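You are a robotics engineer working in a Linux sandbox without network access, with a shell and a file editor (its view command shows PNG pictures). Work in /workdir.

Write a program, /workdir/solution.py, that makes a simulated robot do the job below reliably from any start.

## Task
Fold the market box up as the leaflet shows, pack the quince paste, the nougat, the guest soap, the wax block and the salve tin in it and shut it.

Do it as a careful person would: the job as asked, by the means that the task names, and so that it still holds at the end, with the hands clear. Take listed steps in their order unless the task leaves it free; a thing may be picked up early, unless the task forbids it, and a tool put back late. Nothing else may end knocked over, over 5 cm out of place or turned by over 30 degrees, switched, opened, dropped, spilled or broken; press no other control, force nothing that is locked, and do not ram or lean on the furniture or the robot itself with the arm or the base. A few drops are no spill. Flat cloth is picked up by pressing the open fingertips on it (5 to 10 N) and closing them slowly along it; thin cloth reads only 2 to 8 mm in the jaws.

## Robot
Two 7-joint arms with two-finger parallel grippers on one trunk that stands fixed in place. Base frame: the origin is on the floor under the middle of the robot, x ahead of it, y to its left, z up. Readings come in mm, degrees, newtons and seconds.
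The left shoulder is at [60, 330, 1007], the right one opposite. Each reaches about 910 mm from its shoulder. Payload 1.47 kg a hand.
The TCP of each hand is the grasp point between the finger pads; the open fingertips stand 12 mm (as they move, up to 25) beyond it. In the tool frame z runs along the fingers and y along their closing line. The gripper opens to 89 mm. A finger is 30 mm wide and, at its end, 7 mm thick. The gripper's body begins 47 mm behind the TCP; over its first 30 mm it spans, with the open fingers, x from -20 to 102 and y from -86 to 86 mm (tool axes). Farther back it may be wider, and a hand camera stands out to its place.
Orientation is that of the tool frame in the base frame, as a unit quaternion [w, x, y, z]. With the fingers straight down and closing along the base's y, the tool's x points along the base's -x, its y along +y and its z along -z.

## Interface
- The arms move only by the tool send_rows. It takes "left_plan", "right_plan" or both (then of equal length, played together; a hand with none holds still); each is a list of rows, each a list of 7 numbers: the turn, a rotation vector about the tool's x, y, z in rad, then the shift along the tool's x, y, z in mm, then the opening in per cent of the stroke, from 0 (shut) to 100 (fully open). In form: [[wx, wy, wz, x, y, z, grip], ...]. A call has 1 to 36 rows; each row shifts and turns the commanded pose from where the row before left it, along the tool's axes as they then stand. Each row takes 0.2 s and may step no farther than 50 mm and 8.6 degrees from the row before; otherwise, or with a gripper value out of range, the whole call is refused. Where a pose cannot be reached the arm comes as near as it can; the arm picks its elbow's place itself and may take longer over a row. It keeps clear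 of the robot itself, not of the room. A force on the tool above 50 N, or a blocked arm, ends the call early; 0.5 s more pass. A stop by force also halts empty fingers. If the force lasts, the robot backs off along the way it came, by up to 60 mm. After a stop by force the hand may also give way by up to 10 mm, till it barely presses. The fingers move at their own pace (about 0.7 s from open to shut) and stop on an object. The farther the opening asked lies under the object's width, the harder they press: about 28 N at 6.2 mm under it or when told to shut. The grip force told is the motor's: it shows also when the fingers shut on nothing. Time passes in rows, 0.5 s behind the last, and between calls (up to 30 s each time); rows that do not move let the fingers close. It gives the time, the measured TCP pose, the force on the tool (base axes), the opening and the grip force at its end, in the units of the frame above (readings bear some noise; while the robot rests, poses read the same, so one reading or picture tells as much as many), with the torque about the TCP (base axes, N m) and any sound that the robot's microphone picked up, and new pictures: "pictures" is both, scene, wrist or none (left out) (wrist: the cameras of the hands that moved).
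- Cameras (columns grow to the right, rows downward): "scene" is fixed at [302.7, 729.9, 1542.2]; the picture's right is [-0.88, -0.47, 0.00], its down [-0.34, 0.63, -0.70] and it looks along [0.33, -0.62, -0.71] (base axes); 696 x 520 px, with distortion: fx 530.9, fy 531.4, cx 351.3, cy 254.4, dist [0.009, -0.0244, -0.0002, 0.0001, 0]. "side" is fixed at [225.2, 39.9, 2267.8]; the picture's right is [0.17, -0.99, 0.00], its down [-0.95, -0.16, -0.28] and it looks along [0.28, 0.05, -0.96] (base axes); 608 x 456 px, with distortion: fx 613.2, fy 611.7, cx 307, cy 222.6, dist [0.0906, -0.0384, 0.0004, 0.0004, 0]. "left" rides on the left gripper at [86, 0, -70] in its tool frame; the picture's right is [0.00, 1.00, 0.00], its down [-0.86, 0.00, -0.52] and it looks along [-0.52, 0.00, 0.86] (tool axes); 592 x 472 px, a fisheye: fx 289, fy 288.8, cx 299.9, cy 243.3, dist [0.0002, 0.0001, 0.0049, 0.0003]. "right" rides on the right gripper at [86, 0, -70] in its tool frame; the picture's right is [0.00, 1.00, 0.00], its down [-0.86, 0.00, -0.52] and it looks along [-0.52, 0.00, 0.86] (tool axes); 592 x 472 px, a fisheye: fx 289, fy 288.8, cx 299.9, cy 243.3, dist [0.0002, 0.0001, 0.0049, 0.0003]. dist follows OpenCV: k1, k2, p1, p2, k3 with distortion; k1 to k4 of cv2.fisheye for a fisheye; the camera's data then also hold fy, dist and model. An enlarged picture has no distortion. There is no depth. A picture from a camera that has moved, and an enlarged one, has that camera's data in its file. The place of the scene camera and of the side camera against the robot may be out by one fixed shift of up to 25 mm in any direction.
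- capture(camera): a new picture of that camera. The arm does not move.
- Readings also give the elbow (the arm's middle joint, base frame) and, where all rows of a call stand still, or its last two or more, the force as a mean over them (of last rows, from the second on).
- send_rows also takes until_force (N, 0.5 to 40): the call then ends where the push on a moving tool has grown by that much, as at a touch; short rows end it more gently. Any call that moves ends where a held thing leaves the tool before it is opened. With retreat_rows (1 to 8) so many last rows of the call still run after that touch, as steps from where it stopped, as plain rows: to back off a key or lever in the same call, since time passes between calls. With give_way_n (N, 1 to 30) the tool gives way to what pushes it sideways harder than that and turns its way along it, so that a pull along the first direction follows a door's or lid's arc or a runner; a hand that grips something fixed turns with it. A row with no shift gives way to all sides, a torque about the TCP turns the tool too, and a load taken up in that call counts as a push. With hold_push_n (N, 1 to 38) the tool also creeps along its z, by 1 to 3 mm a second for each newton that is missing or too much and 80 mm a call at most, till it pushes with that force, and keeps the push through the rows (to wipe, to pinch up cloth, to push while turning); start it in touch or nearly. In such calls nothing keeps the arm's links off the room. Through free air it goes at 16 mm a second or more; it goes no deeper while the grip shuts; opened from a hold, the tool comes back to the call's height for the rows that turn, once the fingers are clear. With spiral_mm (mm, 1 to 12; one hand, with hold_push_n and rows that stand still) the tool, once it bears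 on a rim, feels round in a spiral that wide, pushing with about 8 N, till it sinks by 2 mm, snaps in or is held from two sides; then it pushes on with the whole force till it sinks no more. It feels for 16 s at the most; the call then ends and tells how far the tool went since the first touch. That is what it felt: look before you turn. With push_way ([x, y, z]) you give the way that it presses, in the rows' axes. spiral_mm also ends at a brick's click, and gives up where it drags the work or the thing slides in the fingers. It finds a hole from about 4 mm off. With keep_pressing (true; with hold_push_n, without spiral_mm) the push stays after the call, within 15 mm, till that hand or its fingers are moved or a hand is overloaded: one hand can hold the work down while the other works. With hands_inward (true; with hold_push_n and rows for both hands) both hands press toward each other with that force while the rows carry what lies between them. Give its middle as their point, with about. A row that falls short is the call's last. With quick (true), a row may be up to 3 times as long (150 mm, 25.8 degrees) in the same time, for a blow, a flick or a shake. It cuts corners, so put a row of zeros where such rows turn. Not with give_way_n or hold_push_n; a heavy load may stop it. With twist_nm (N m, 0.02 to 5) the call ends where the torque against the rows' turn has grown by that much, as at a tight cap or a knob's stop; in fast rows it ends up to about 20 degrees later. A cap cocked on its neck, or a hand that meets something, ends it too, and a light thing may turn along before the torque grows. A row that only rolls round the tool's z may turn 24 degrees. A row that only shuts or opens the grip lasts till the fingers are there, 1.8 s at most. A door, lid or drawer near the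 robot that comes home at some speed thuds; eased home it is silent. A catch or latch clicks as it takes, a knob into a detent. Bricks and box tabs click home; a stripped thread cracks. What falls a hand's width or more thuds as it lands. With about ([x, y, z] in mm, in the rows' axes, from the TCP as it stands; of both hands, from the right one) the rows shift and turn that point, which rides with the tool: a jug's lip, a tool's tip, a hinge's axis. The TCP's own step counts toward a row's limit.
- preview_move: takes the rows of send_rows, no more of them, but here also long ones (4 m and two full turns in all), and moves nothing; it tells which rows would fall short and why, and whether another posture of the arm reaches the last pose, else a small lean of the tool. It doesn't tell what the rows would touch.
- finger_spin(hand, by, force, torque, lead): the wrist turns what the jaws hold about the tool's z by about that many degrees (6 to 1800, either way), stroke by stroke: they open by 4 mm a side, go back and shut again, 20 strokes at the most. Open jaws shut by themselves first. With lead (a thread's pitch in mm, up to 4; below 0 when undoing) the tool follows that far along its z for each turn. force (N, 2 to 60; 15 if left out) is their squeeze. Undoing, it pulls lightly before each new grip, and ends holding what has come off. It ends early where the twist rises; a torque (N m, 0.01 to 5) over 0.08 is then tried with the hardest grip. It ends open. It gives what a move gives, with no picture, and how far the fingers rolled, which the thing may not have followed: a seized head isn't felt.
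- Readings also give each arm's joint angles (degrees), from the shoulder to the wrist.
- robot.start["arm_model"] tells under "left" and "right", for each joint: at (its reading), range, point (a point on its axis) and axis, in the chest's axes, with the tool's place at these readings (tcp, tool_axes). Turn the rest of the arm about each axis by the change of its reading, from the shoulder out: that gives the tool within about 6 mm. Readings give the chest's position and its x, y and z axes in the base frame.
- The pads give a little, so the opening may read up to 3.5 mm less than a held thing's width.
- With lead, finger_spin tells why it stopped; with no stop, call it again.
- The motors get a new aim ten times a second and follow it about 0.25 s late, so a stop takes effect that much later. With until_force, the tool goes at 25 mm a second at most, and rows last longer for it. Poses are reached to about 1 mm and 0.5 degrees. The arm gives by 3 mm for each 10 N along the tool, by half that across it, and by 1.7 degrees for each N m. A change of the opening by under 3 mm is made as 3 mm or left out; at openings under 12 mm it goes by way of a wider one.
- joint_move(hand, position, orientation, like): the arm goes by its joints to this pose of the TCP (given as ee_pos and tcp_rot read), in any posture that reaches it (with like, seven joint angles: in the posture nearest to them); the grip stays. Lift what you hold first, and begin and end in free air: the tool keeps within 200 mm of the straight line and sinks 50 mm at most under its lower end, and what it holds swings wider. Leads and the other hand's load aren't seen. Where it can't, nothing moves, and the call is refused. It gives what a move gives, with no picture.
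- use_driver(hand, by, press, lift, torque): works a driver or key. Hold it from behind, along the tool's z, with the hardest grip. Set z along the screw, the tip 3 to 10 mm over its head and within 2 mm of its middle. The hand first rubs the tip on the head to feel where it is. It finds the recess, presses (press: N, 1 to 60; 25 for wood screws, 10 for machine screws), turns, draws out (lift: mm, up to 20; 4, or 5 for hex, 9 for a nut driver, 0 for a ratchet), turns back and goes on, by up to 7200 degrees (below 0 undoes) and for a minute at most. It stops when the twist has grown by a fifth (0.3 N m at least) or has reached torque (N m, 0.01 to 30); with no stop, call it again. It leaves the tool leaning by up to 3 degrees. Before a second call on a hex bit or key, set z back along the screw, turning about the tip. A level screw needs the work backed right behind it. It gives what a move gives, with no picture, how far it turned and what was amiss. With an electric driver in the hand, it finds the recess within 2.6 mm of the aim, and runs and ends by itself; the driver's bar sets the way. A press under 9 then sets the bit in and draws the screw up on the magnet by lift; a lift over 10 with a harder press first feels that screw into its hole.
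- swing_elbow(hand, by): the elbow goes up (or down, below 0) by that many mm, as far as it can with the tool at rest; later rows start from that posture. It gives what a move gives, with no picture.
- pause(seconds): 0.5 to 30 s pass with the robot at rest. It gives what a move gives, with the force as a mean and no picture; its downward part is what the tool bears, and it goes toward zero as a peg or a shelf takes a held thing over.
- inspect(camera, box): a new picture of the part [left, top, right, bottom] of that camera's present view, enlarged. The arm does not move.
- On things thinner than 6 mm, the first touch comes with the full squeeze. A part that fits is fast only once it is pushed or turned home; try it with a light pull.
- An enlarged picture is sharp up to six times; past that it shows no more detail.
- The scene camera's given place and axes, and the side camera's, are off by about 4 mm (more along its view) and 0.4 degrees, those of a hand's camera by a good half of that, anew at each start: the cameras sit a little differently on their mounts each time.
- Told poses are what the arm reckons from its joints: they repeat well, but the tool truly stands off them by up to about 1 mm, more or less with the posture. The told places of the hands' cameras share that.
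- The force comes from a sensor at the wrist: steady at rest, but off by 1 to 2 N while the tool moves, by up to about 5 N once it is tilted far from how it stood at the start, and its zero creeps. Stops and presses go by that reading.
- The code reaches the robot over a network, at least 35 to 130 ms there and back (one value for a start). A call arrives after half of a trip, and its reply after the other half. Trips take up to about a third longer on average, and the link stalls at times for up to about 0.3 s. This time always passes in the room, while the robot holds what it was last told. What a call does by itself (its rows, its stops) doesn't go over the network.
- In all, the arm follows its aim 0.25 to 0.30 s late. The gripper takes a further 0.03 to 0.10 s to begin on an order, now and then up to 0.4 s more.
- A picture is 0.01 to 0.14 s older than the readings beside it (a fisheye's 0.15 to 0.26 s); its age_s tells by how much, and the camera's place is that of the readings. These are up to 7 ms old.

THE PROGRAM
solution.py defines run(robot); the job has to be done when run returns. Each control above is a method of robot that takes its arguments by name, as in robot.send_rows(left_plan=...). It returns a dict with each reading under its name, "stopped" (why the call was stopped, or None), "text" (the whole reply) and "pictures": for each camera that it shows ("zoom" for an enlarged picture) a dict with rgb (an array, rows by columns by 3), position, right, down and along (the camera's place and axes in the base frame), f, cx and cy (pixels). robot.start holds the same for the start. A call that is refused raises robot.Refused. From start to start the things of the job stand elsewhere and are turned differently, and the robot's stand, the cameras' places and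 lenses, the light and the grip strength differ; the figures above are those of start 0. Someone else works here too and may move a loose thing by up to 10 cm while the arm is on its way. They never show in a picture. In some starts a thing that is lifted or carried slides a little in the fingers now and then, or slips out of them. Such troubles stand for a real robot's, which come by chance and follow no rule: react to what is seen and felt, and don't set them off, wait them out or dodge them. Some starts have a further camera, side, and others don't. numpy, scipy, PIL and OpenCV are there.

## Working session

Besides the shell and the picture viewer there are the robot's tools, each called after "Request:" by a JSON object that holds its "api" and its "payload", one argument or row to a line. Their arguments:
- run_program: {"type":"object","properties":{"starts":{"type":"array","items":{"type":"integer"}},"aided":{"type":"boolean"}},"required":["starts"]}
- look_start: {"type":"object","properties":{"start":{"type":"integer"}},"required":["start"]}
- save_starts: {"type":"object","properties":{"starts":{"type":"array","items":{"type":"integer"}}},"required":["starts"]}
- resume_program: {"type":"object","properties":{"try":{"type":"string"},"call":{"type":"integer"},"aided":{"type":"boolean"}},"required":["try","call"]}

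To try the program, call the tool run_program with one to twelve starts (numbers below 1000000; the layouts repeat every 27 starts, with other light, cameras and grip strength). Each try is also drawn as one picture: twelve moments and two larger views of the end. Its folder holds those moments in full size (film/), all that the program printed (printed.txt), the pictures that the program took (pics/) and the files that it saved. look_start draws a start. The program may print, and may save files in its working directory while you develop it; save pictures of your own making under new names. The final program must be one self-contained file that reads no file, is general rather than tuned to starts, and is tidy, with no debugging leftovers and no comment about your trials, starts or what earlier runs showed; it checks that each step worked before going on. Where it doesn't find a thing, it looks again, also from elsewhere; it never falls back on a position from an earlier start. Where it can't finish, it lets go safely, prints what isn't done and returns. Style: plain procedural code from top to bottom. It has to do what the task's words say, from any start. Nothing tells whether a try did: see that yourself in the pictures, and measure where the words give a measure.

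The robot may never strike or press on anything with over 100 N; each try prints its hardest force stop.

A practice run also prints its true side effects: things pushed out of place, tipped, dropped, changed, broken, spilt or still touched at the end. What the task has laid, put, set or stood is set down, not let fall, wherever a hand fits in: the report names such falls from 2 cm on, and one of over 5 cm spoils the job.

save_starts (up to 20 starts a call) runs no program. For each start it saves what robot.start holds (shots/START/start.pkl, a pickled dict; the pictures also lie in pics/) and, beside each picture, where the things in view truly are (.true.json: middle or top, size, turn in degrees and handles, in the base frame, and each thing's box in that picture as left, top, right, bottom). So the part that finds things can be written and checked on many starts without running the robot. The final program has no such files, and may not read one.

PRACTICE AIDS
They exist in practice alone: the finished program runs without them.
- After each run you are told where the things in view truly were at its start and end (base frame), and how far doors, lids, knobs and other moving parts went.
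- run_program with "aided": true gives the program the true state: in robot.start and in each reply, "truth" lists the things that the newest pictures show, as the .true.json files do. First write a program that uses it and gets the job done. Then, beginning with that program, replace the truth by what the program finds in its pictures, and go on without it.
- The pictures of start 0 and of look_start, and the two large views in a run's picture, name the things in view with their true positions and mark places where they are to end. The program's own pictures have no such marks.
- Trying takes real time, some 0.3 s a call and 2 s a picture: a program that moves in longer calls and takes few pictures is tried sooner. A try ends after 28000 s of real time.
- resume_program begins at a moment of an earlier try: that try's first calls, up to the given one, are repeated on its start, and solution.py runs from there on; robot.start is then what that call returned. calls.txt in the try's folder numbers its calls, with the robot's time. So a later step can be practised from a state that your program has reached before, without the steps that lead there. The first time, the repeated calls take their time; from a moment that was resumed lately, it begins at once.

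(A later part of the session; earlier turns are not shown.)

```bash
cd /workdir; ls; wc -l src/*; cat src/a_base.py src/c_move.py
```

```text
dev
pics
runs
shots
solution.py
src
start0
tools
view
  186 src/a_base.py
  394 src/b_see.py
  168 src/c_move.py
  502 src/d_goods.py
  381 src/e_fold.py
 1631 total
"""Fold the market box, pack the five goods in it and shut it.

Box frame: origin in the middle of the base on the table, y toward the lid, z up.
Lengths are in mm and angles in degrees. A hand's aim is (TCP, rotation, opening).
"""
import re
import time

import cv2
import numpy as np
from scipy.optimize import least_squares
from scipy.spatial.transform import Rotation

HANDS = ('left', 'right')
SHOULDER = {'left': np.array([60., 330., 1007.]), 'right': np.array([60., -330., 1007.])}
OPEN = 88.8
S = {}


class Stuck(Exception):
    """A step did not work."""


# ---------------------------------------------------------------- geometry

def vec(*a):
    return np.array(a, float)


def unit(v):
    v = np.asarray(v, float)
    return v / (np.linalg.norm(v, axis=-1, keepdims=True) + 1e-12)


def sind(a):
    return np.sin(np.radians(a))


def cosd(a):
    return np.cos(np.radians(a))


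def bearing(v):
    return np.degrees(np.arctan2(v[1], v[0]))


def wrap(a, period=360):
    return (a + period / 2) % period - period / 2


def rot(axis, a):
    return cv2.Rodrigues(unit(axis) * np.radians(a))[0]


def rz(a):
    return rot([0, 0, 1], a)


def frame(z, x):
    z = unit(z)
    x = unit(np.asarray(x, float) - z * (z @ x))
    return np.column_stack([x, np.cross(z, x), z])


def down(a):
    """Fingers straight down, the camera toward the bearing a."""
    return frame([0, 0, -1], [cosd(a), sind(a), 0])


def lean(toward, a):
    """Turn that leans the hand's upper end toward a bearing."""
    return rot([-sind(toward), cosd(toward), 0], a)


def inside(polygon, points):
    """Which of the points lie in the polygon."""
    x, y = points[..., 0], points[..., 1]
    result = np.zeros(x.shape, bool)
    for (x0, y0), (x1, y1) in zip(polygon, np.roll(polygon, -1, 0)):
        if y0 != y1:
            result ^= ((y0 > y) != (y1 > y)) & (x < x0 + (y - y0) * (x1 - x0) / (y1 - y0))
    return result


def tip_ahead(gap):
    """How far the fingertips stand beyond the TCP."""
    return float(np.interp(gap, [0, 11, 22, 33, 44, 55, 66.7, 78, OPEN],
                           [24.9, 25.6, 25.8, 25.3, 24.2, 22.4, 20, 16.7, 12.5]))


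def hand_blocks(gap):
    """The hand as blocks (low corner, high corner) in the tool frame."""
    t, g = tip_ahead(gap), gap / 2
    blocks = [((-26, -53, -170), (26, 53, -46)), ((-57, -25, -122), (0, 25, -82))]
    for s in (-1, 1):
        for y0, y1, z0, z1 in ((g, g + 7, t - 16, t), (g, g + 15, t - 50, t - 14),
                               (g - 8, g + 26, t - 62, t - 44), (10, 53 + .38 * gap, -70, t - 58)):
            blocks.append(((-16, min(s * y0, s * y1), z0), (16, max(s * y0, s * y1), z1)))
    return np.array(blocks, float)


# ---------------------------------------------------------------- the blank

def mirrored(points):
    return [(-x, y) for x, y in points]


def both_ways(points):
    return points + mirrored(points)[::-1]


def box_panels():
    """name: (parent, a point of the hinge, its axis, the outline as it lies flat)."""
    panels = {
        'base': (None, (0, 0), (1, 0), both_ways([(86.3, -70.7), (86.3, 70.7)])),
        'front': ('base', (0, -70.7), (-1, 0), both_ways([(86, -70.7), (86, -121.1)])),
        'rim': ('front', (0, -121.1), (-1, 0), both_ways([(85, -121.1), (85, -126.8)])),
        'inner': ('rim', (0, -126.8), (-1, 0), both_ways([(84, -126.8), (81, -177.2)])),
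        'back': ('base', (0, 70.7), (1, 0), both_ways([(86, 70.7), (86, 121.1)])),
        'lid': ('back', (0, 121.1), (1, 0), both_ways([(82.5, 121.1), (82.5, 253.7)])),
        'flap': ('lid', (0, 253.7), (1, 0), both_ways([(78, 253.7), (66, 296.4)]))}
    for side, s in (('right', 1), ('left', -1)):
        flip = list if s > 0 else mirrored
        panels[side + ' side'] = ('base', (s * 86.3, 0), (0, -s), flip(
            [(86.3, -67.6), (137, -67.6), (137, 67.6), (86.3, 67.6)]))
        panels[side + ' front ear'] = (side + ' side', (0, -67.6), (-1, 0), flip(
            [(89, -67.6), (89, -129), (125.3, -129), (135.3, -109), (135.3, -67.6)]))
        panels[side + ' back ear'] = (side + ' side', (0, 67.6), (1, 0), flip(
            [(89, 67.6), (89, 124.2), (125.3, 124.2), (135.3, 104.2), (135.3, 67.6)]))
        panels[side + ' wing'] = ('lid', (s * 82, 0), (0, -s), flip(
            [(82, 126.5), (91, 128), (100, 134), (108, 142), (117, 157), (125.5, 174), (125.5, 231), (82, 247.5)]))
    return {name: (*p[:3], np.array(p[3], float)) for name, p in panels.items()}


PANELS = box_panels()


def folded(angles):
    """For each panel the turn and shift that take it from the flat blank to its place in the box frame."""
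    places = {}
    for name, (parent, point, axis, _) in PANELS.items():
        R, t = places.get(parent, (np.eye(3), vec(0, 0, .9)))
        Q, p = rot([*axis, 0], angles.get(name, 0)), vec(*point, 0)
        places[name] = (R @ Q, t + R @ (p - Q @ p))
    return places


def on_blank(points):
    return np.any([inside(p[3], points) for p in PANELS.values()], 0)


def panel_edges(name, step=6):
    """Points along a panel's outline, their outward normals, and whether the flat blank ends there."""
    corners = PANELS[name][3]
    points, normals = [], []
    for a, b in zip(corners, np.roll(corners, -1, 0)):
        length = np.linalg.norm(b - a)
        normal = unit([b[1] - a[1], a[0] - b[0]])
        normal *= np.sign(normal @ (a - corners.mean(0)))
        count = int(length / step)
        points += [a + (b - a) * (i + .5) / count for i in range(count)]
        normals += [normal] * count
    points, normals = np.array(points), np.array(normals)
    free = ~on_blank(points + 2 * normals) & ~on_blank(points + 6 * normals)
    return np.pad(points, ((0, 0), (0, 1))), np.pad(normals, ((0, 0), (0, 1))), free


EDGES = {name: panel_edges(name) for name in PANELS}
RIM = np.vstack([points[free, :2] for points, _, free in EDGES.values()])


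def set_box(x, y, yaw):
    S['box'] = vec(x, y, yaw)


def W(p):
    """Box frame to base frame."""
    x, y, yaw = S['box']
    return np.asarray(p, float) @ rz(yaw).T + (x, y, S['table'])


def L(p):
    """Base frame to box frame."""
    x, y, yaw = S['box']
    return (np.asarray(p, float) - (x, y, S['table'])) @ rz(yaw)



# ---------------------------------------------------------------- moving

def call(name, **arguments):
    reply = getattr(S['robot'], name)(**arguments)
    S['reply'] = {**S['reply'], **reply}
    return reply


def gap_of(hand):
    return S['reply'][hand + '_finger_gap']


def tip_at(p, R, gap=0):
    """Aim that puts the middle between the fingertips at a point of the base frame."""
    return np.asarray(p, float) - R[:, 2] * tip_ahead(gap), R, gap


def tip(p, R, gap=0):
    """The same in the box frame."""
    return tip_at(W(p), rz(S['box'][2]) @ R, gap)


def finger(p, side, R, gap):
    """Aim that puts the tip of the finger on the given side at p."""
    return tip(np.asarray(p, float) - R[:, 1] * np.sign(R[:, 1] @ side) * (gap / 2 + 3.3), R, gap)


def touch(p, normal, R):
    """Aim at which the shut fingers' rounded end touches a face at p."""
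    d = -R.T @ normal
    corner = vec(11.5 * np.tanh(8 * d[0]), 6.5 * np.tanh(8 * d[1]), -4)
    return tip(p - R @ (corner + 4 * vec(d[0], 0, d[2]) / max(np.hypot(d[0], d[2]), .3)), R)


def tip_drop(R):
    """How far the lowest corner of the shut fingertips lies under their middle."""
    return 11.5 * abs(R[2, 0]) + 4 * (np.hypot(R[2, 0], R[2, 2]) - abs(R[2, 2])) + 6.5 * abs(R[2, 1])


def here(hand, shift=(0, 0, 0), gap=None):
    """Aim at a shift, in the box's axes, from where the hand is."""
    p, R = pose(hand)
    return p + rz(S['box'][2]) @ shift, R, S['gap'][hand] if gap is None else gap


def raised(hand, height):
    """Aim above the hand, with the fingertips that high over the table; a stretched arm draws in as it rises."""
    p, R = pose(hand)
    p = p + (0, 0, max(5, S['table'] + height - p[2] - 25 * R[2, 2]))
    arm = p - 247 * R[:, 2] - SHOULDER[hand]
    return p - unit(arm * (1, 1, 0)) * 1.1 * max(0, np.linalg.norm(arm) - 710), R, S['gap'][hand]


def turn_between(a, b):
    return Rotation.from_matrix(a[1].T @ b[1]).as_rotvec()


def row(a, b):
    return [float(v) for v in (*turn_between(a, b), *(a[1].T @ (b[0] - a[0])), np.clip(b[2] / OPEN * 100, 0, 100))]


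def lay_out(starts, aims, step, turn):
    """Cut the hands' lists of aims into steps of a row each, the hands keeping pace."""
    ways = {hand: [starts[hand]] for hand in aims}
    for i in range(max(map(len, aims.values()))):
        legs = {hand: (ways[hand][-1], aims[hand][min(i, len(aims[hand]) - 1)]) for hand in aims}
        size = max(max(np.linalg.norm(b[0] - a[0]) / step, np.degrees(np.linalg.norm(turn_between(a, b))) / turn)
                   for a, b in legs.values())
        count = max(1, int(np.ceil(size - 1e-6)))
        for hand, (a, b) in legs.items():
            w = turn_between(a, b)
            ways[hand] += [(a[0] + (b[0] - a[0]) * s, a[1] @ cv2.Rodrigues(w * s)[0], b[2])
                           for s in np.arange(1, count + 1) / count]
    return ways


def go(left=None, right=None, step=45, turn=8.4, rest=0, onward=False, holding=False, short_ok=False, **options):
    """Move through aims. With onward the rows go on from the last aim, not from the pose that a load has bent."""
    aims = {h: a if isinstance(a, list) else [a] for h, a in zip(HANDS, (left, right)) if a is not None}
    aims = {h: a + a[-1:] * (max(map(len, aims.values())) - len(a) + rest) for h, a in aims.items()}
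    while True:
        starts = {h: S['aim'][h] if onward and h in S['aim'] else (*pose(h), S['gap'][h]) for h in aims}
        ways = lay_out(starts, aims, step, turn)
        total = len(next(iter(ways.values()))) - 1
        done = min(total, 36)
        reply = call('send_rows', **options,
                     **{h + '_plan': [row(a, b) for a, b in zip(way[:done], way[1:])] for h, way in ways.items()})
        stop, short = reply['stopped'] or '', 'out of reach' in reply['text']
        if stop:
            done = min(done, int(re.search(r'stopped in row (\d+)|$', reply['text']).group(1) or done))
        for hand, way in ways.items():
            S['gap'][hand], S['aim'][hand] = way[done][2], way[done]
            if stop or short:
                del S['aim'][hand]
        if 'left the tool' in stop and not holding:
            done = min(done, total - 1)
        elif stop and 'as was asked' not in stop and 'left the tool' not in stop:
            raise Stuck(stop)
        elif short and not short_ok:
            raise Stuck(re.search(r'.*out of reach.*', reply['text']).group())
        elif stop or short or done == total:
            return reply
        aims, onward = {h: way[done + 1:] for h, way in ways.items()}, True


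def outward(hand, p):
    return bearing(np.asarray(p)[:2] - SHOULDER[hand][:2])


def tilt_and_yaw(hand, aim, twist=0):
    """Split an aim's rotation into a lean and a bearing, taken on the side that the wrist's range allows."""
    p, R = aim[:2]
    axis = np.cross((0, 0, -1), R[:, 2])
    tilt = unit(axis) * np.arctan2(np.linalg.norm(axis), -R[2, 2])
    middle = outward(hand, p - 247 * R[:, 2]) + twist
    return tilt, middle + wrap(bearing(cv2.Rodrigues(-tilt)[0] @ R[:, 0]) - middle)


def fly(left=None, right=None, speed=2, **options):
    """Move through free air, turning the way round that keeps the last joint off its ends."""
    ways = {}
    for hand, aims in zip(HANDS, (left, right)):
        if aims is None:
            continue
        a = (*pose(hand), S['gap'][hand])
        tilt_a, yaw_a = tilt_and_yaw(hand, a, S['reply'][hand + '_joint angles'][6] * (1 if hand == 'left' else -1))
        ways[hand] = []
        for b in aims if isinstance(aims, list) else [aims]:
            tilt_b, yaw_b = tilt_and_yaw(hand, b)
            angle = np.hypot(yaw_b - yaw_a, np.degrees(np.linalg.norm(tilt_b - tilt_a)))
            count = max(1, int(np.ceil(max(np.linalg.norm(b[0] - a[0]) / 45, angle / 7.5) / speed)))
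            for s in np.arange(1, count + 1) / count:
                R = cv2.Rodrigues(tilt_a + (tilt_b - tilt_a) * s)[0] @ down(yaw_a + (yaw_b - yaw_a) * s)
                ways[hand].append((a[0] + (b[0] - a[0]) * s, R, b[2]))
            a, tilt_a, yaw_a = b, tilt_b, yaw_b
    if speed > 1:
        options['quick'] = True
    go(**ways, step=49 * speed, turn=8.5 * speed, **options)
    if any(np.linalg.norm(pose(hand)[0] - way[-1][0]) > 2 for hand, way in ways.items()):
        call('pause', seconds=.7)


def press_down(hand, force):
    """Press on what lies under the hand, take out the sideways strain, and keep pressing till the hand is moved."""
    way = [float(v) for v in pose(hand)[1].T @ (0, 0, -1)]
    free = vec(*S['reply'][hand + '_force'])
    go(**{hand: here(hand)}, rest=2, hold_push_n=force, keep_pressing=True, push_way=way)
    p, R, gap = here(hand)
    strain = (S['reply'][hand + '_force'] - free) * (1, 1, 0)
    go(**{hand: (p + strain / 4, R, gap)}, rest=1, hold_push_n=force, keep_pressing=True, push_way=way)
    del S['aim'][hand]


def parked(hand):
    """The way to where a hand waits, beside the work."""
    return [raised(hand, 150), tip_at((430, SHOULDER[hand][1] * 1.1, S['table'] + 240), down(0))]


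def look(*hands):
    """Views from the hands' cameras, once these have come to rest."""
    time.sleep(.3)
    views = []
    for hand in hands:
        call('capture', camera=hand)
        views.append(make_view(hand, S['reply']))
    return views
```

```bash
cd /workdir; cat src/e_fold.py
```

```text
# ---------------------------------------------------------------- folding the tray

def hand_on(side):
    return HANDS[side > 0]


def overhang(x=0):
    """The box frame's y at which the table ends, for the box frame's x."""
    p = W((x, 0, 0))
    return edge_x(p[1]) - p[0]


def locate(hands, **angles):
    """Fit the box, with the given hinges near the given angles, to new views."""
    angles = {name.replace('_', ' '): a for name, a in angles.items()}
    S['angles'].update(angles)
    return fit_box(look(*hands), PANELS, list(angles))


def hold_base(side):
    hand = hand_on(side)
    R = lean(90 - 90 * side, 15) @ down(90 - 90 * side)
    fly(**{hand: [raised(hand, 90), tip((25 * side, 25, 80), R)], other(hand): [
        raised(other(hand), 100), tip((-175 * side, -52, 120), down(90))]})
    go(**{hand: tip((25 * side, 25, tip_drop(R) + 4.8), R)})
    press_down(hand, 20)


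def side_up(side):
    """Get under a side wall where it overhangs, and bend it well over so that it stays up."""
    hand, out = hand_on(side), 90 - 90 * side
    entry = min(-52, overhang(side * 135) - 25)

    def R(a):
        return lean(out, np.interp(a, [60, 150], [35, 5])) @ down(np.interp(a, [40, 110], [180 - out, 90]))

    def under(x, z, y=entry):
        return tip(vec(side * x, y, z) - R(0)[:, 0] * 14, R(0))

    def arc(a):
        along, normal = vec(side * cosd(a), 0, sind(a)), vec(side * sind(a), 0, -cosd(a))
        return touch(vec(side * 86.3, np.interp(a, [50, 110], [-52, 5]), 1) + 36 * along + normal, normal, R(a))

    fly(**{hand: [raised(hand, 100), under(175, 80)]})
    go(**{hand: [under(150, -27), under(121, -27), under(121, -10), under(121, 10)]
          + [arc(a) for a in (*range(40, 144, 12), 144)]}, step=30, rest=1)
    go(**{hand: [arc(a) for a in (124, 104, 110)] + [tip((side * 115, 0, 80), R(150))]}, onward=True)
    locate([hand], **{hand + ' side': 72})


def over_wall(side):
    """Come down with a finger on either side of a side wall."""
    go(**{hand_on(side): [tip((side * 92, 25, z), down(90), 45) for z in (72, 30)]}, step=25)


def brace(side):
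    """One finger holds a side wall upright near its back end while the other presses the base to the table."""
    hand, R = hand_on(side), lean(-90, 3) @ down(90 + 38 * side)
    go(**{hand: [finger((side * x, 44, z), (side, 0, 0), R, 64) for x, z in ((114, 24), (99.3, 9))]}, step=25, rest=1)
    press_down(hand, 32)


def pinch_wall(hand, p, R, thickness):
    """Grip a wall from above."""
    go(**{hand: tip(p, R, 32)})
    go(**{hand: tip(p, R)}, rest=2)
    if abs(gap_of(hand) - thickness) > 1.5:
        raise Stuck('a wall of the box is not in the grip')


def ear_in(side, end):
    """Sweep an ear round with one finger and pinch it against its side wall."""
    hand, R = hand_on(side), down(90)

    def sweep(x, y, z=11):
        return finger((side * x, end * y, z), (-side, 0, 0), R, 62)

    def pinch(gap, z=14, y=36):
        return tip((side * (87.5 - gap / 2), end * y, z), R, gap)

    go(**{hand: [sweep(128, 104, 70), sweep(128, 104, 25), sweep(109, 106, 24), sweep(100, 108), sweep(66, 100)]}, step=35)
    go(**{hand: [sweep(53, 80), sweep(50, 55)] + [pinch(gap) for gap in (36, 26, 18, 12)]}, rest=1, onward=True)
    go(**{hand: [pinch(26), pinch(26, y=-12), pinch(26, 70, -12)]})
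    locate([hand], **{hand + (' back ear' if end > 0 else ' front ear'): 90})


def fold_sides():
    hold_base(-1)
    side_up(1)
    over_wall(1)
    brace(1)
    go(left=[here('left', (-3, 0, 8)), raised('left', 72), tip((-120, 25, 80), down(90))])
    side_up(-1)


def fold_ears():
    go(right=here('right', (5, 0, 10)))
    pinch_wall('right', (86.3, 25, 14), down(90), 2.3)
    ear_in(-1, -1)
    ear_in(-1, 1)
    over_wall(-1)
    pinch_wall('left', (-86.3, 25, 14), down(90), 2.3)
    go(right=tip((92, 25, 16), down(90), 45), rest=1)
    go(right=tip((100, 25, 72), down(90), 45))
    ear_in(1, -1)
    ear_in(1, 1)
    go(left=here('left', gap=45), rest=1)
    brace(-1)


def pad_against(p, along, R, side, depth):
    """Where the fingertip is when the side of the shut fingers bears on a card's edge at p, depth from their end."""
    normal = unit(np.cross(R[:, 2], along))
    normal *= np.sign(normal @ side)
    d = abs(R.T @ normal)
    return p + depth * R[:, 2] - normal * (1 + max(15.5 * d[0] + 6.5 * d[1], 8 * d[0] + 13.5 * d[1]))


def scoop(a, aside=0):
    """The right fingers under the side edge of the front wall, which stands at the angle a."""
    R = lean(-90, np.interp(a, [40, 88], [0, 12])) @ lean(0, 45) @ down(0)
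    along = vec(0, -cosd(a), sind(a))
    p = vec(83 + aside, -70.7, .9) + np.interp(a, [10, 75], [50, 92]) * along
    return tip(pad_against(p, along, R, vec(0, sind(a), cosd(a)), 22), R)


def roll(b):
    """One finger pushes the inner wall over by the angle b while the other comes to back the front wall."""
    skew = np.interp(b, [0, 40, 60, 75, 95, 145], [20, 2, 12, 24, 35, 90])
    across_jaws, normal = vec(cosd(skew), -sind(skew), 0), vec(0, cosd(b), -sind(b))
    spare = np.interp(b, [0, 38, 60, 110, 140], [30, 20, -2.5, -2, 0])
    r, rim = np.interp(b, [100, 150], [36, 46]), min(b, 90)
    p = vec(np.interp(b, [40, 70, 95, 145], [42, 34, 34, 52]),
            -70.7 + 5.7 * sind(rim) + r * sind(b), 51.3 + 5.7 * cosd(rim) + r * cosd(b))
    tilt = 20
    for _ in range(3):
        R = lean(-skew, tilt) @ down(90 - skew)
        d = R.T @ normal
        pusher = p - normal * (.9 + 11.5 * abs(d[0]) + 3.3 * abs(d[1]) + 4 * (np.hypot(d[0], d[2]) - d[2]))
        to_corner = vec(86.3, -71.3, 0) - pusher
        span = to_corner @ across_jaws + spare
        if b > 60:
            span -= max(0, to_corner @ (sind(skew), cosd(skew), 0) - 15.5) * cosd(skew) / sind(skew)
        tilt = np.clip(np.degrees(np.arctan2(pusher[2] - 34, span)), 0, 35)
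    return finger(pusher, -across_jaws, R, np.clip(span / cosd(tilt) - 3.3, 8, 88))


def fold_front():
    """Raise the front wall, roll the inner wall over the ears and press its tabs into their slots."""
    fly(right=[raised('right', 75), tip((150, -125, 70), rz(-S['box'][2]) @ scoop(0)[1])])
    go(right=[scoop(-8, 45)] + [scoop(a) for a in (-8, 0, 15, 30)])
    go(right=[scoop(a) for a in (40, 50, 60, 70, 80, 87)] + [roll(-6)], step=30, onward=True)
    for first, last in ((0, 37.5), (37.5, 60), (60, 82.5), (82.5, 105), (105, 150)):
        go(right=[roll(b) for b in np.arange(first + 7.5, last + 1, 7.5)], step=30, onward=True)
    R = down(0)
    go(right=[tip((48, -71.8 + gap / 2, z), R, gap) for gap, z in ((25, 9), (22, 9), (19, 10), (16, 11.5), (13, 13))],
       onward=True)
    go(right=tip((48, -67.8, 14), R), rest=2, onward=True)
    thickness = gap_of('right')
    go(right=tip((48, -67.8, 14), R, 30), rest=1, onward=True)
    go(right=tip((48, -67.8, 90), R, 30), onward=True)
    if thickness > 14:
        raise Stuck('the inner wall has not gone down')
    locate(['right'], front=90, rim=85, inner=95, left_side=90, right_side=90)
    R = lean(-45, 12) @ down(0)
    go(right=[tip((40, -68, 80), R), tip((30, -68, 62), R)], rest=1)
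    go(right=tip((30, -68, 44), R), step=4, until_force=15)
    go(right=tip((50, -75, 90), R))
    locate(['right'])


# ---------------------------------------------------------------- folding the lid

def lid_edge(a, aside=0):
    """The right fingers under the edge of the lid's wing, with the back wall at the angle a."""
    R, along = lean(0, 42) @ down(180), vec(0, cosd(a), sind(a))
    p = pad_against(vec(125 + aside, 70.7, .9) + 125 * along, along, R, vec(0, -sind(a), cosd(a)), 18)
    return tip(p + R[:, 2] * max(0, 2.5 + tip_drop(R) - p[2]) / R[2, 2], R)


def fold_back():
    """Tip the tray to get under the lid, and raise the lid with the back wall."""
    R, p = down(-90), vec(-86.3, 0, 24)
    go(left=[here('left', (-5, 0, 10)), raised('left', 65)])
    fly(left=tip(p + (0, 0, 41), R, 32), right=[raised('right', 120), tip((170, 190, 70), lean(0, 42) @ down(180))])
    locate(HANDS)
    pinch_wall('left', p, R, 2.3)
    pivot = vec(0, max(-70.7, overhang()), 0)
    tipped = rot((1, 0, 0), np.degrees(44 / (195 - pivot[1])))
    go(left=tip(pivot + tipped @ (p - pivot), tipped @ R), turn=4)
    go(right=[lid_edge(14, 28), lid_edge(14)], step=30)
    go(left=tip(p - (0, 0, 1), R), turn=4)
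    go(right=[lid_edge(a) for a in range(20, 98, 11)], step=30)
    go(right=[lid_edge(a) for a in (80, 65, 50, 35, 25)], step=35)
    go(right=here('right', (45, 0, 30)))
    locate(['right'], back=30)


def fold_flap():
    """Take the flap between the right fingers from the side, and twist it over."""
    def fork(a, bend, gap, x=54):
        along = vec(0, cosd(a + bend), sind(a + bend))
        return tip(vec(x, 70.7 + 183 * cosd(a), .9 + 183 * sind(a)) + 22 * along, frame((-1, 0, 0), along), gap)

    rest = S['angles']['back']
    go(right=fork(rest, 0, 50, 150))
    locate(['right'], back=rest)
    go(right=[fork(rest, 0, 50), fork(34, 0, 20), fork(38, 0, 5)], rest=2)
    go(right=[fork(38, bend, 5) for bend in range(8, 100, 8)], short_ok=True)
    go(right=[fork(34, 70, 20), fork(rest, 50, 40), fork(rest, 50, 40, 150)])
    locate(['right'], back=rest, flap=44)


def on_lid(a, side):
    """A fingertip, leaning to the given side, on the lid at the angle a."""
    out = 90 - 90 * side
    R = lean(-90, np.clip((S['box'][0] - 440) / 5, 0, 15)) @ lean(out, 18) @ down(out)
    along, normal = vec(0, cosd(a), sind(a)), vec(0, -sind(a), cosd(a))
    return touch(vec(15 * side, 70.7, .9) + 135 * along + normal, normal, R)


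def tray_down():
    """The tray tips up while the lid is held flat: press it back onto the table."""
    R = lean(0, 18) @ down(0)
    way = [raised('right', 110), tip((15, 30, 110), R)]
    for a in (40, 30, 20, 10, 2):
        along, normal = vec(0, -cosd(a), sind(a)), vec(0, sind(a), cosd(a))
        way.append(touch(vec(15, 70.7, .9) + 65 * along + normal, normal, R))
    go(right=way)


def wing_rotation(side, a):
    out = 90 - 90 * side
    return lean(out, np.interp(a, [60, 150], [40, 8])) @ down(np.interp(a, [50, 120], [180 - out, 90]))


def wing_in(side):
    """With a fingertip under a wing, the other hand presses the lid flat; the wing is then laid over onto it."""
    hand = hand_on(side)

    def arc(a):
        along, normal = vec(side * cosd(a), 0, sind(a)), vec(side * sind(a), 0, -cosd(a))
        return touch(vec(side * 82, 195, 1) + 33 * along + normal, normal, wing_rotation(side, a))

    go(**{other(hand): [on_lid(a, -side) for a in np.linspace(40, 0, 7)]}, step=20)
    press_down(other(hand), 22)
    go(**{hand: [arc(a) for a in range(50, 171, 12)]}, step=30)
    go(**{hand: here(hand, (0, 0, -20))}, step=4, until_force=15)
    go(**{hand: [arc(a) for a in (160, 140, 120, 100)] + [tip((side * 110, 195, 80), wing_rotation(side, 150))]})
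    locate([hand], **{hand + ' wing': 92})


def fold_wings():
    def under(side, x, z=12):
        return tip((side * x, 195, z), wing_rotation(side, 0))

    go(left=here('left', gap=40), right=under(1, 160, 45), rest=1)
    fly(left=[raised('left', 110), on_lid(50, -1)])
    go(right=[under(1, 152), under(1, 108)])
    wing_in(1)
    go(left=[here('left', (0, 0, 40)), under(-1, 165, 75)])
    tray_down()
    locate(HANDS, back=29)
    go(left=[under(-1, 152), under(-1, 108)])
    go(right=[here('right', (0, 0, 75)), on_lid(50, 1)])
    wing_in(-1)
    go(left=[raised('left', 120), tip((-200, 100, 120), down(90))])
    tray_down()
    go(right=here('right', (0, 0, 80)))
    locate(HANDS, back=29)


# ---------------------------------------------------------------- moving and shutting the box

def carry_box(poses):
    """Slide the box through poses by its front wall."""
    R, p = down(0), vec(0, -67.8, 24.5)
    fly(right=[raised('right', 120), tip(p + (0, 0, 55), R, 32)], left=parked('left'))
    locate(['right'], back=S['angles']['back'])
    pinch_wall('right', p, R, 8.1)
    corners = np.array([S['box'], *poses])
    way = []
    for q in np.vstack(track(corners, 6)[:, 1:]):
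        set_box(*q)
        way.append(tip(p, R))
    go(right=way, step=30, turn=6)
    go(right=tip(p, R, 30), rest=1)
    go(right=tip(p + (0, 0, 65), R, 30))
    locate(['right'], back=S['angles']['back'])


def set_for_packing():
    y = S['box'][1]
    carry_box([(edge_x(y) + 85, y, -90)])


def behind(y, z, tilt, gap=0):
    """The left hand's upper fingertip at (y, z) behind the lid."""
    return finger((0, y, z), (0, -1, 1), lean(90, tilt) @ down(0), gap)


def on_top(a, s, off=3):
    """The point s from the hinge on the outside of the lid, which is open by the angle a."""
    return vec(70.7, 51.3) + s * vec(-cosd(a), sind(a)) + off * vec(sind(a), cosd(a))


def straddle(a, s, spare=0):
    """One left finger on the lid and the other behind the back wall."""
    upper = on_top(a, s, 2.5)
    d = vec(74.5 + spare, 25) - upper
    return behind(*upper, np.degrees(np.arctan2(-d[1], d[0])), np.linalg.norm(d) - 6.6)


def flank(y, z, tilt):
    """The narrow side of the right fingers facing the box's front at (y, z)."""
    R = lean(-90, tilt) @ down(-90)
    return tip(vec(0, y, z) + R[:, 0] * 15.5, R, 40)


def shut_box():
    y = S['box'][1]
    carry_box([(edge_x(y) + 75, y, -70), (edge_x(0) + 90, 0, -35), (edge_x(-20) + 115, -20, 0)])
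    fly(right=flank(-95, 90, 35), left=behind(290, 150, 60))
    go(right=[flank(-85, 40, 35), flank(-72, 40, 35)], left=[behind(270, 75, 60), behind(210, 62, 60)])
    go(left=[behind(73.7 + 160 * cosd(a), 160 * sind(a), np.interp(a, [30, 88], [60, 52])) for a in range(30, 89, 8)]
       + [behind(76, 120, 52), behind(72, 80, 52), behind(*on_top(75, 28), 50), behind(*on_top(65, 28), 48),
          behind(*on_top(55, 30), 46, 10)])
    go(left=[behind(*on_top(47, 37), 46, 30), straddle(40, 45, 8), straddle(34, 50, 6), straddle(28, 55, 5)])
    go(left=straddle(22, 60, 5))
    go(right=[flank(-80, 38, 35), flank(-100, 38, 35), flank(-110, 75, 8)])
    locate(['right'], back=90, lid=66, flap=44)
    go(left=straddle(22, 60), right=[flank(-88, 75, 8), flank(-82, 68, 8), flank(-70, 61, 6), flank(-58, 58, 4)], step=10)
    go(left=[straddle(a, 60) for a in (17, 12, 9)],
       right=[flank(-58, 57, 4), flank(-58, 56, 4), flank(-60, 56, 4)], step=5)
    go(right=[flank(-75, 58, 10), flank(-110, 80, 20)])
    go(left=[straddle(a, 60) for a in (4, 0, -2)], step=5)
    go(left=[here('left', (0, 15, 25)), here('left', (0, 60, 80))])
    locate(HANDS, back=90, lid=90, flap=88)


# ---------------------------------------------------------------- the job

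STEPS = [('finding the things', survey),
         ("bringing the blank to the table's edge", bring_blank),
         ('folding up the side walls', fold_sides),
         ('folding in the ears', fold_ears),
         ('folding and locking the front wall', fold_front),
         ('folding up the back wall', fold_back),
         ("folding the lid's flap", fold_flap),
         ("folding the lid's wings", fold_wings),
         ('setting the box back on the table', set_for_packing),
         ('packing the goods', pack_goods),
         ('shutting the box', shut_box)]


def withdraw():
    """Let go of everything and lift the hands clear."""
    for hand in HANDS:
        try:
            go(**{hand: here(hand, gap=min(gap_of(hand) + 14, OPEN))}, rest=2)
            fly(**{hand: parked(hand)}, speed=1)
        except (Stuck, S['robot'].Refused) as trouble:
            print('The %s hand could not be lifted clear: %s' % (hand, trouble))


def run(robot):
    S.clear()
    S.update({'robot': robot, 'reply': dict(robot.start), 'aim': {}, 'angles': {}, 'table': 740., 'table doubt': 15,
              'gap': {hand: robot.start[hand + '_finger_gap'] for hand in HANDS},
              'mount': {hand: np.zeros(6) for hand in HANDS}, 'box': np.zeros(3)})
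    for i, (_, step) in enumerate(STEPS):
        try:
            step()
        except (Stuck, robot.Refused) as trouble:
            print('Stopped: %s. Not done: %s.' % (trouble, ', '.join(what for what, _ in STEPS[i:])))
            break
    else:
        print('The box is folded, packed and shut.')
    withdraw()
```

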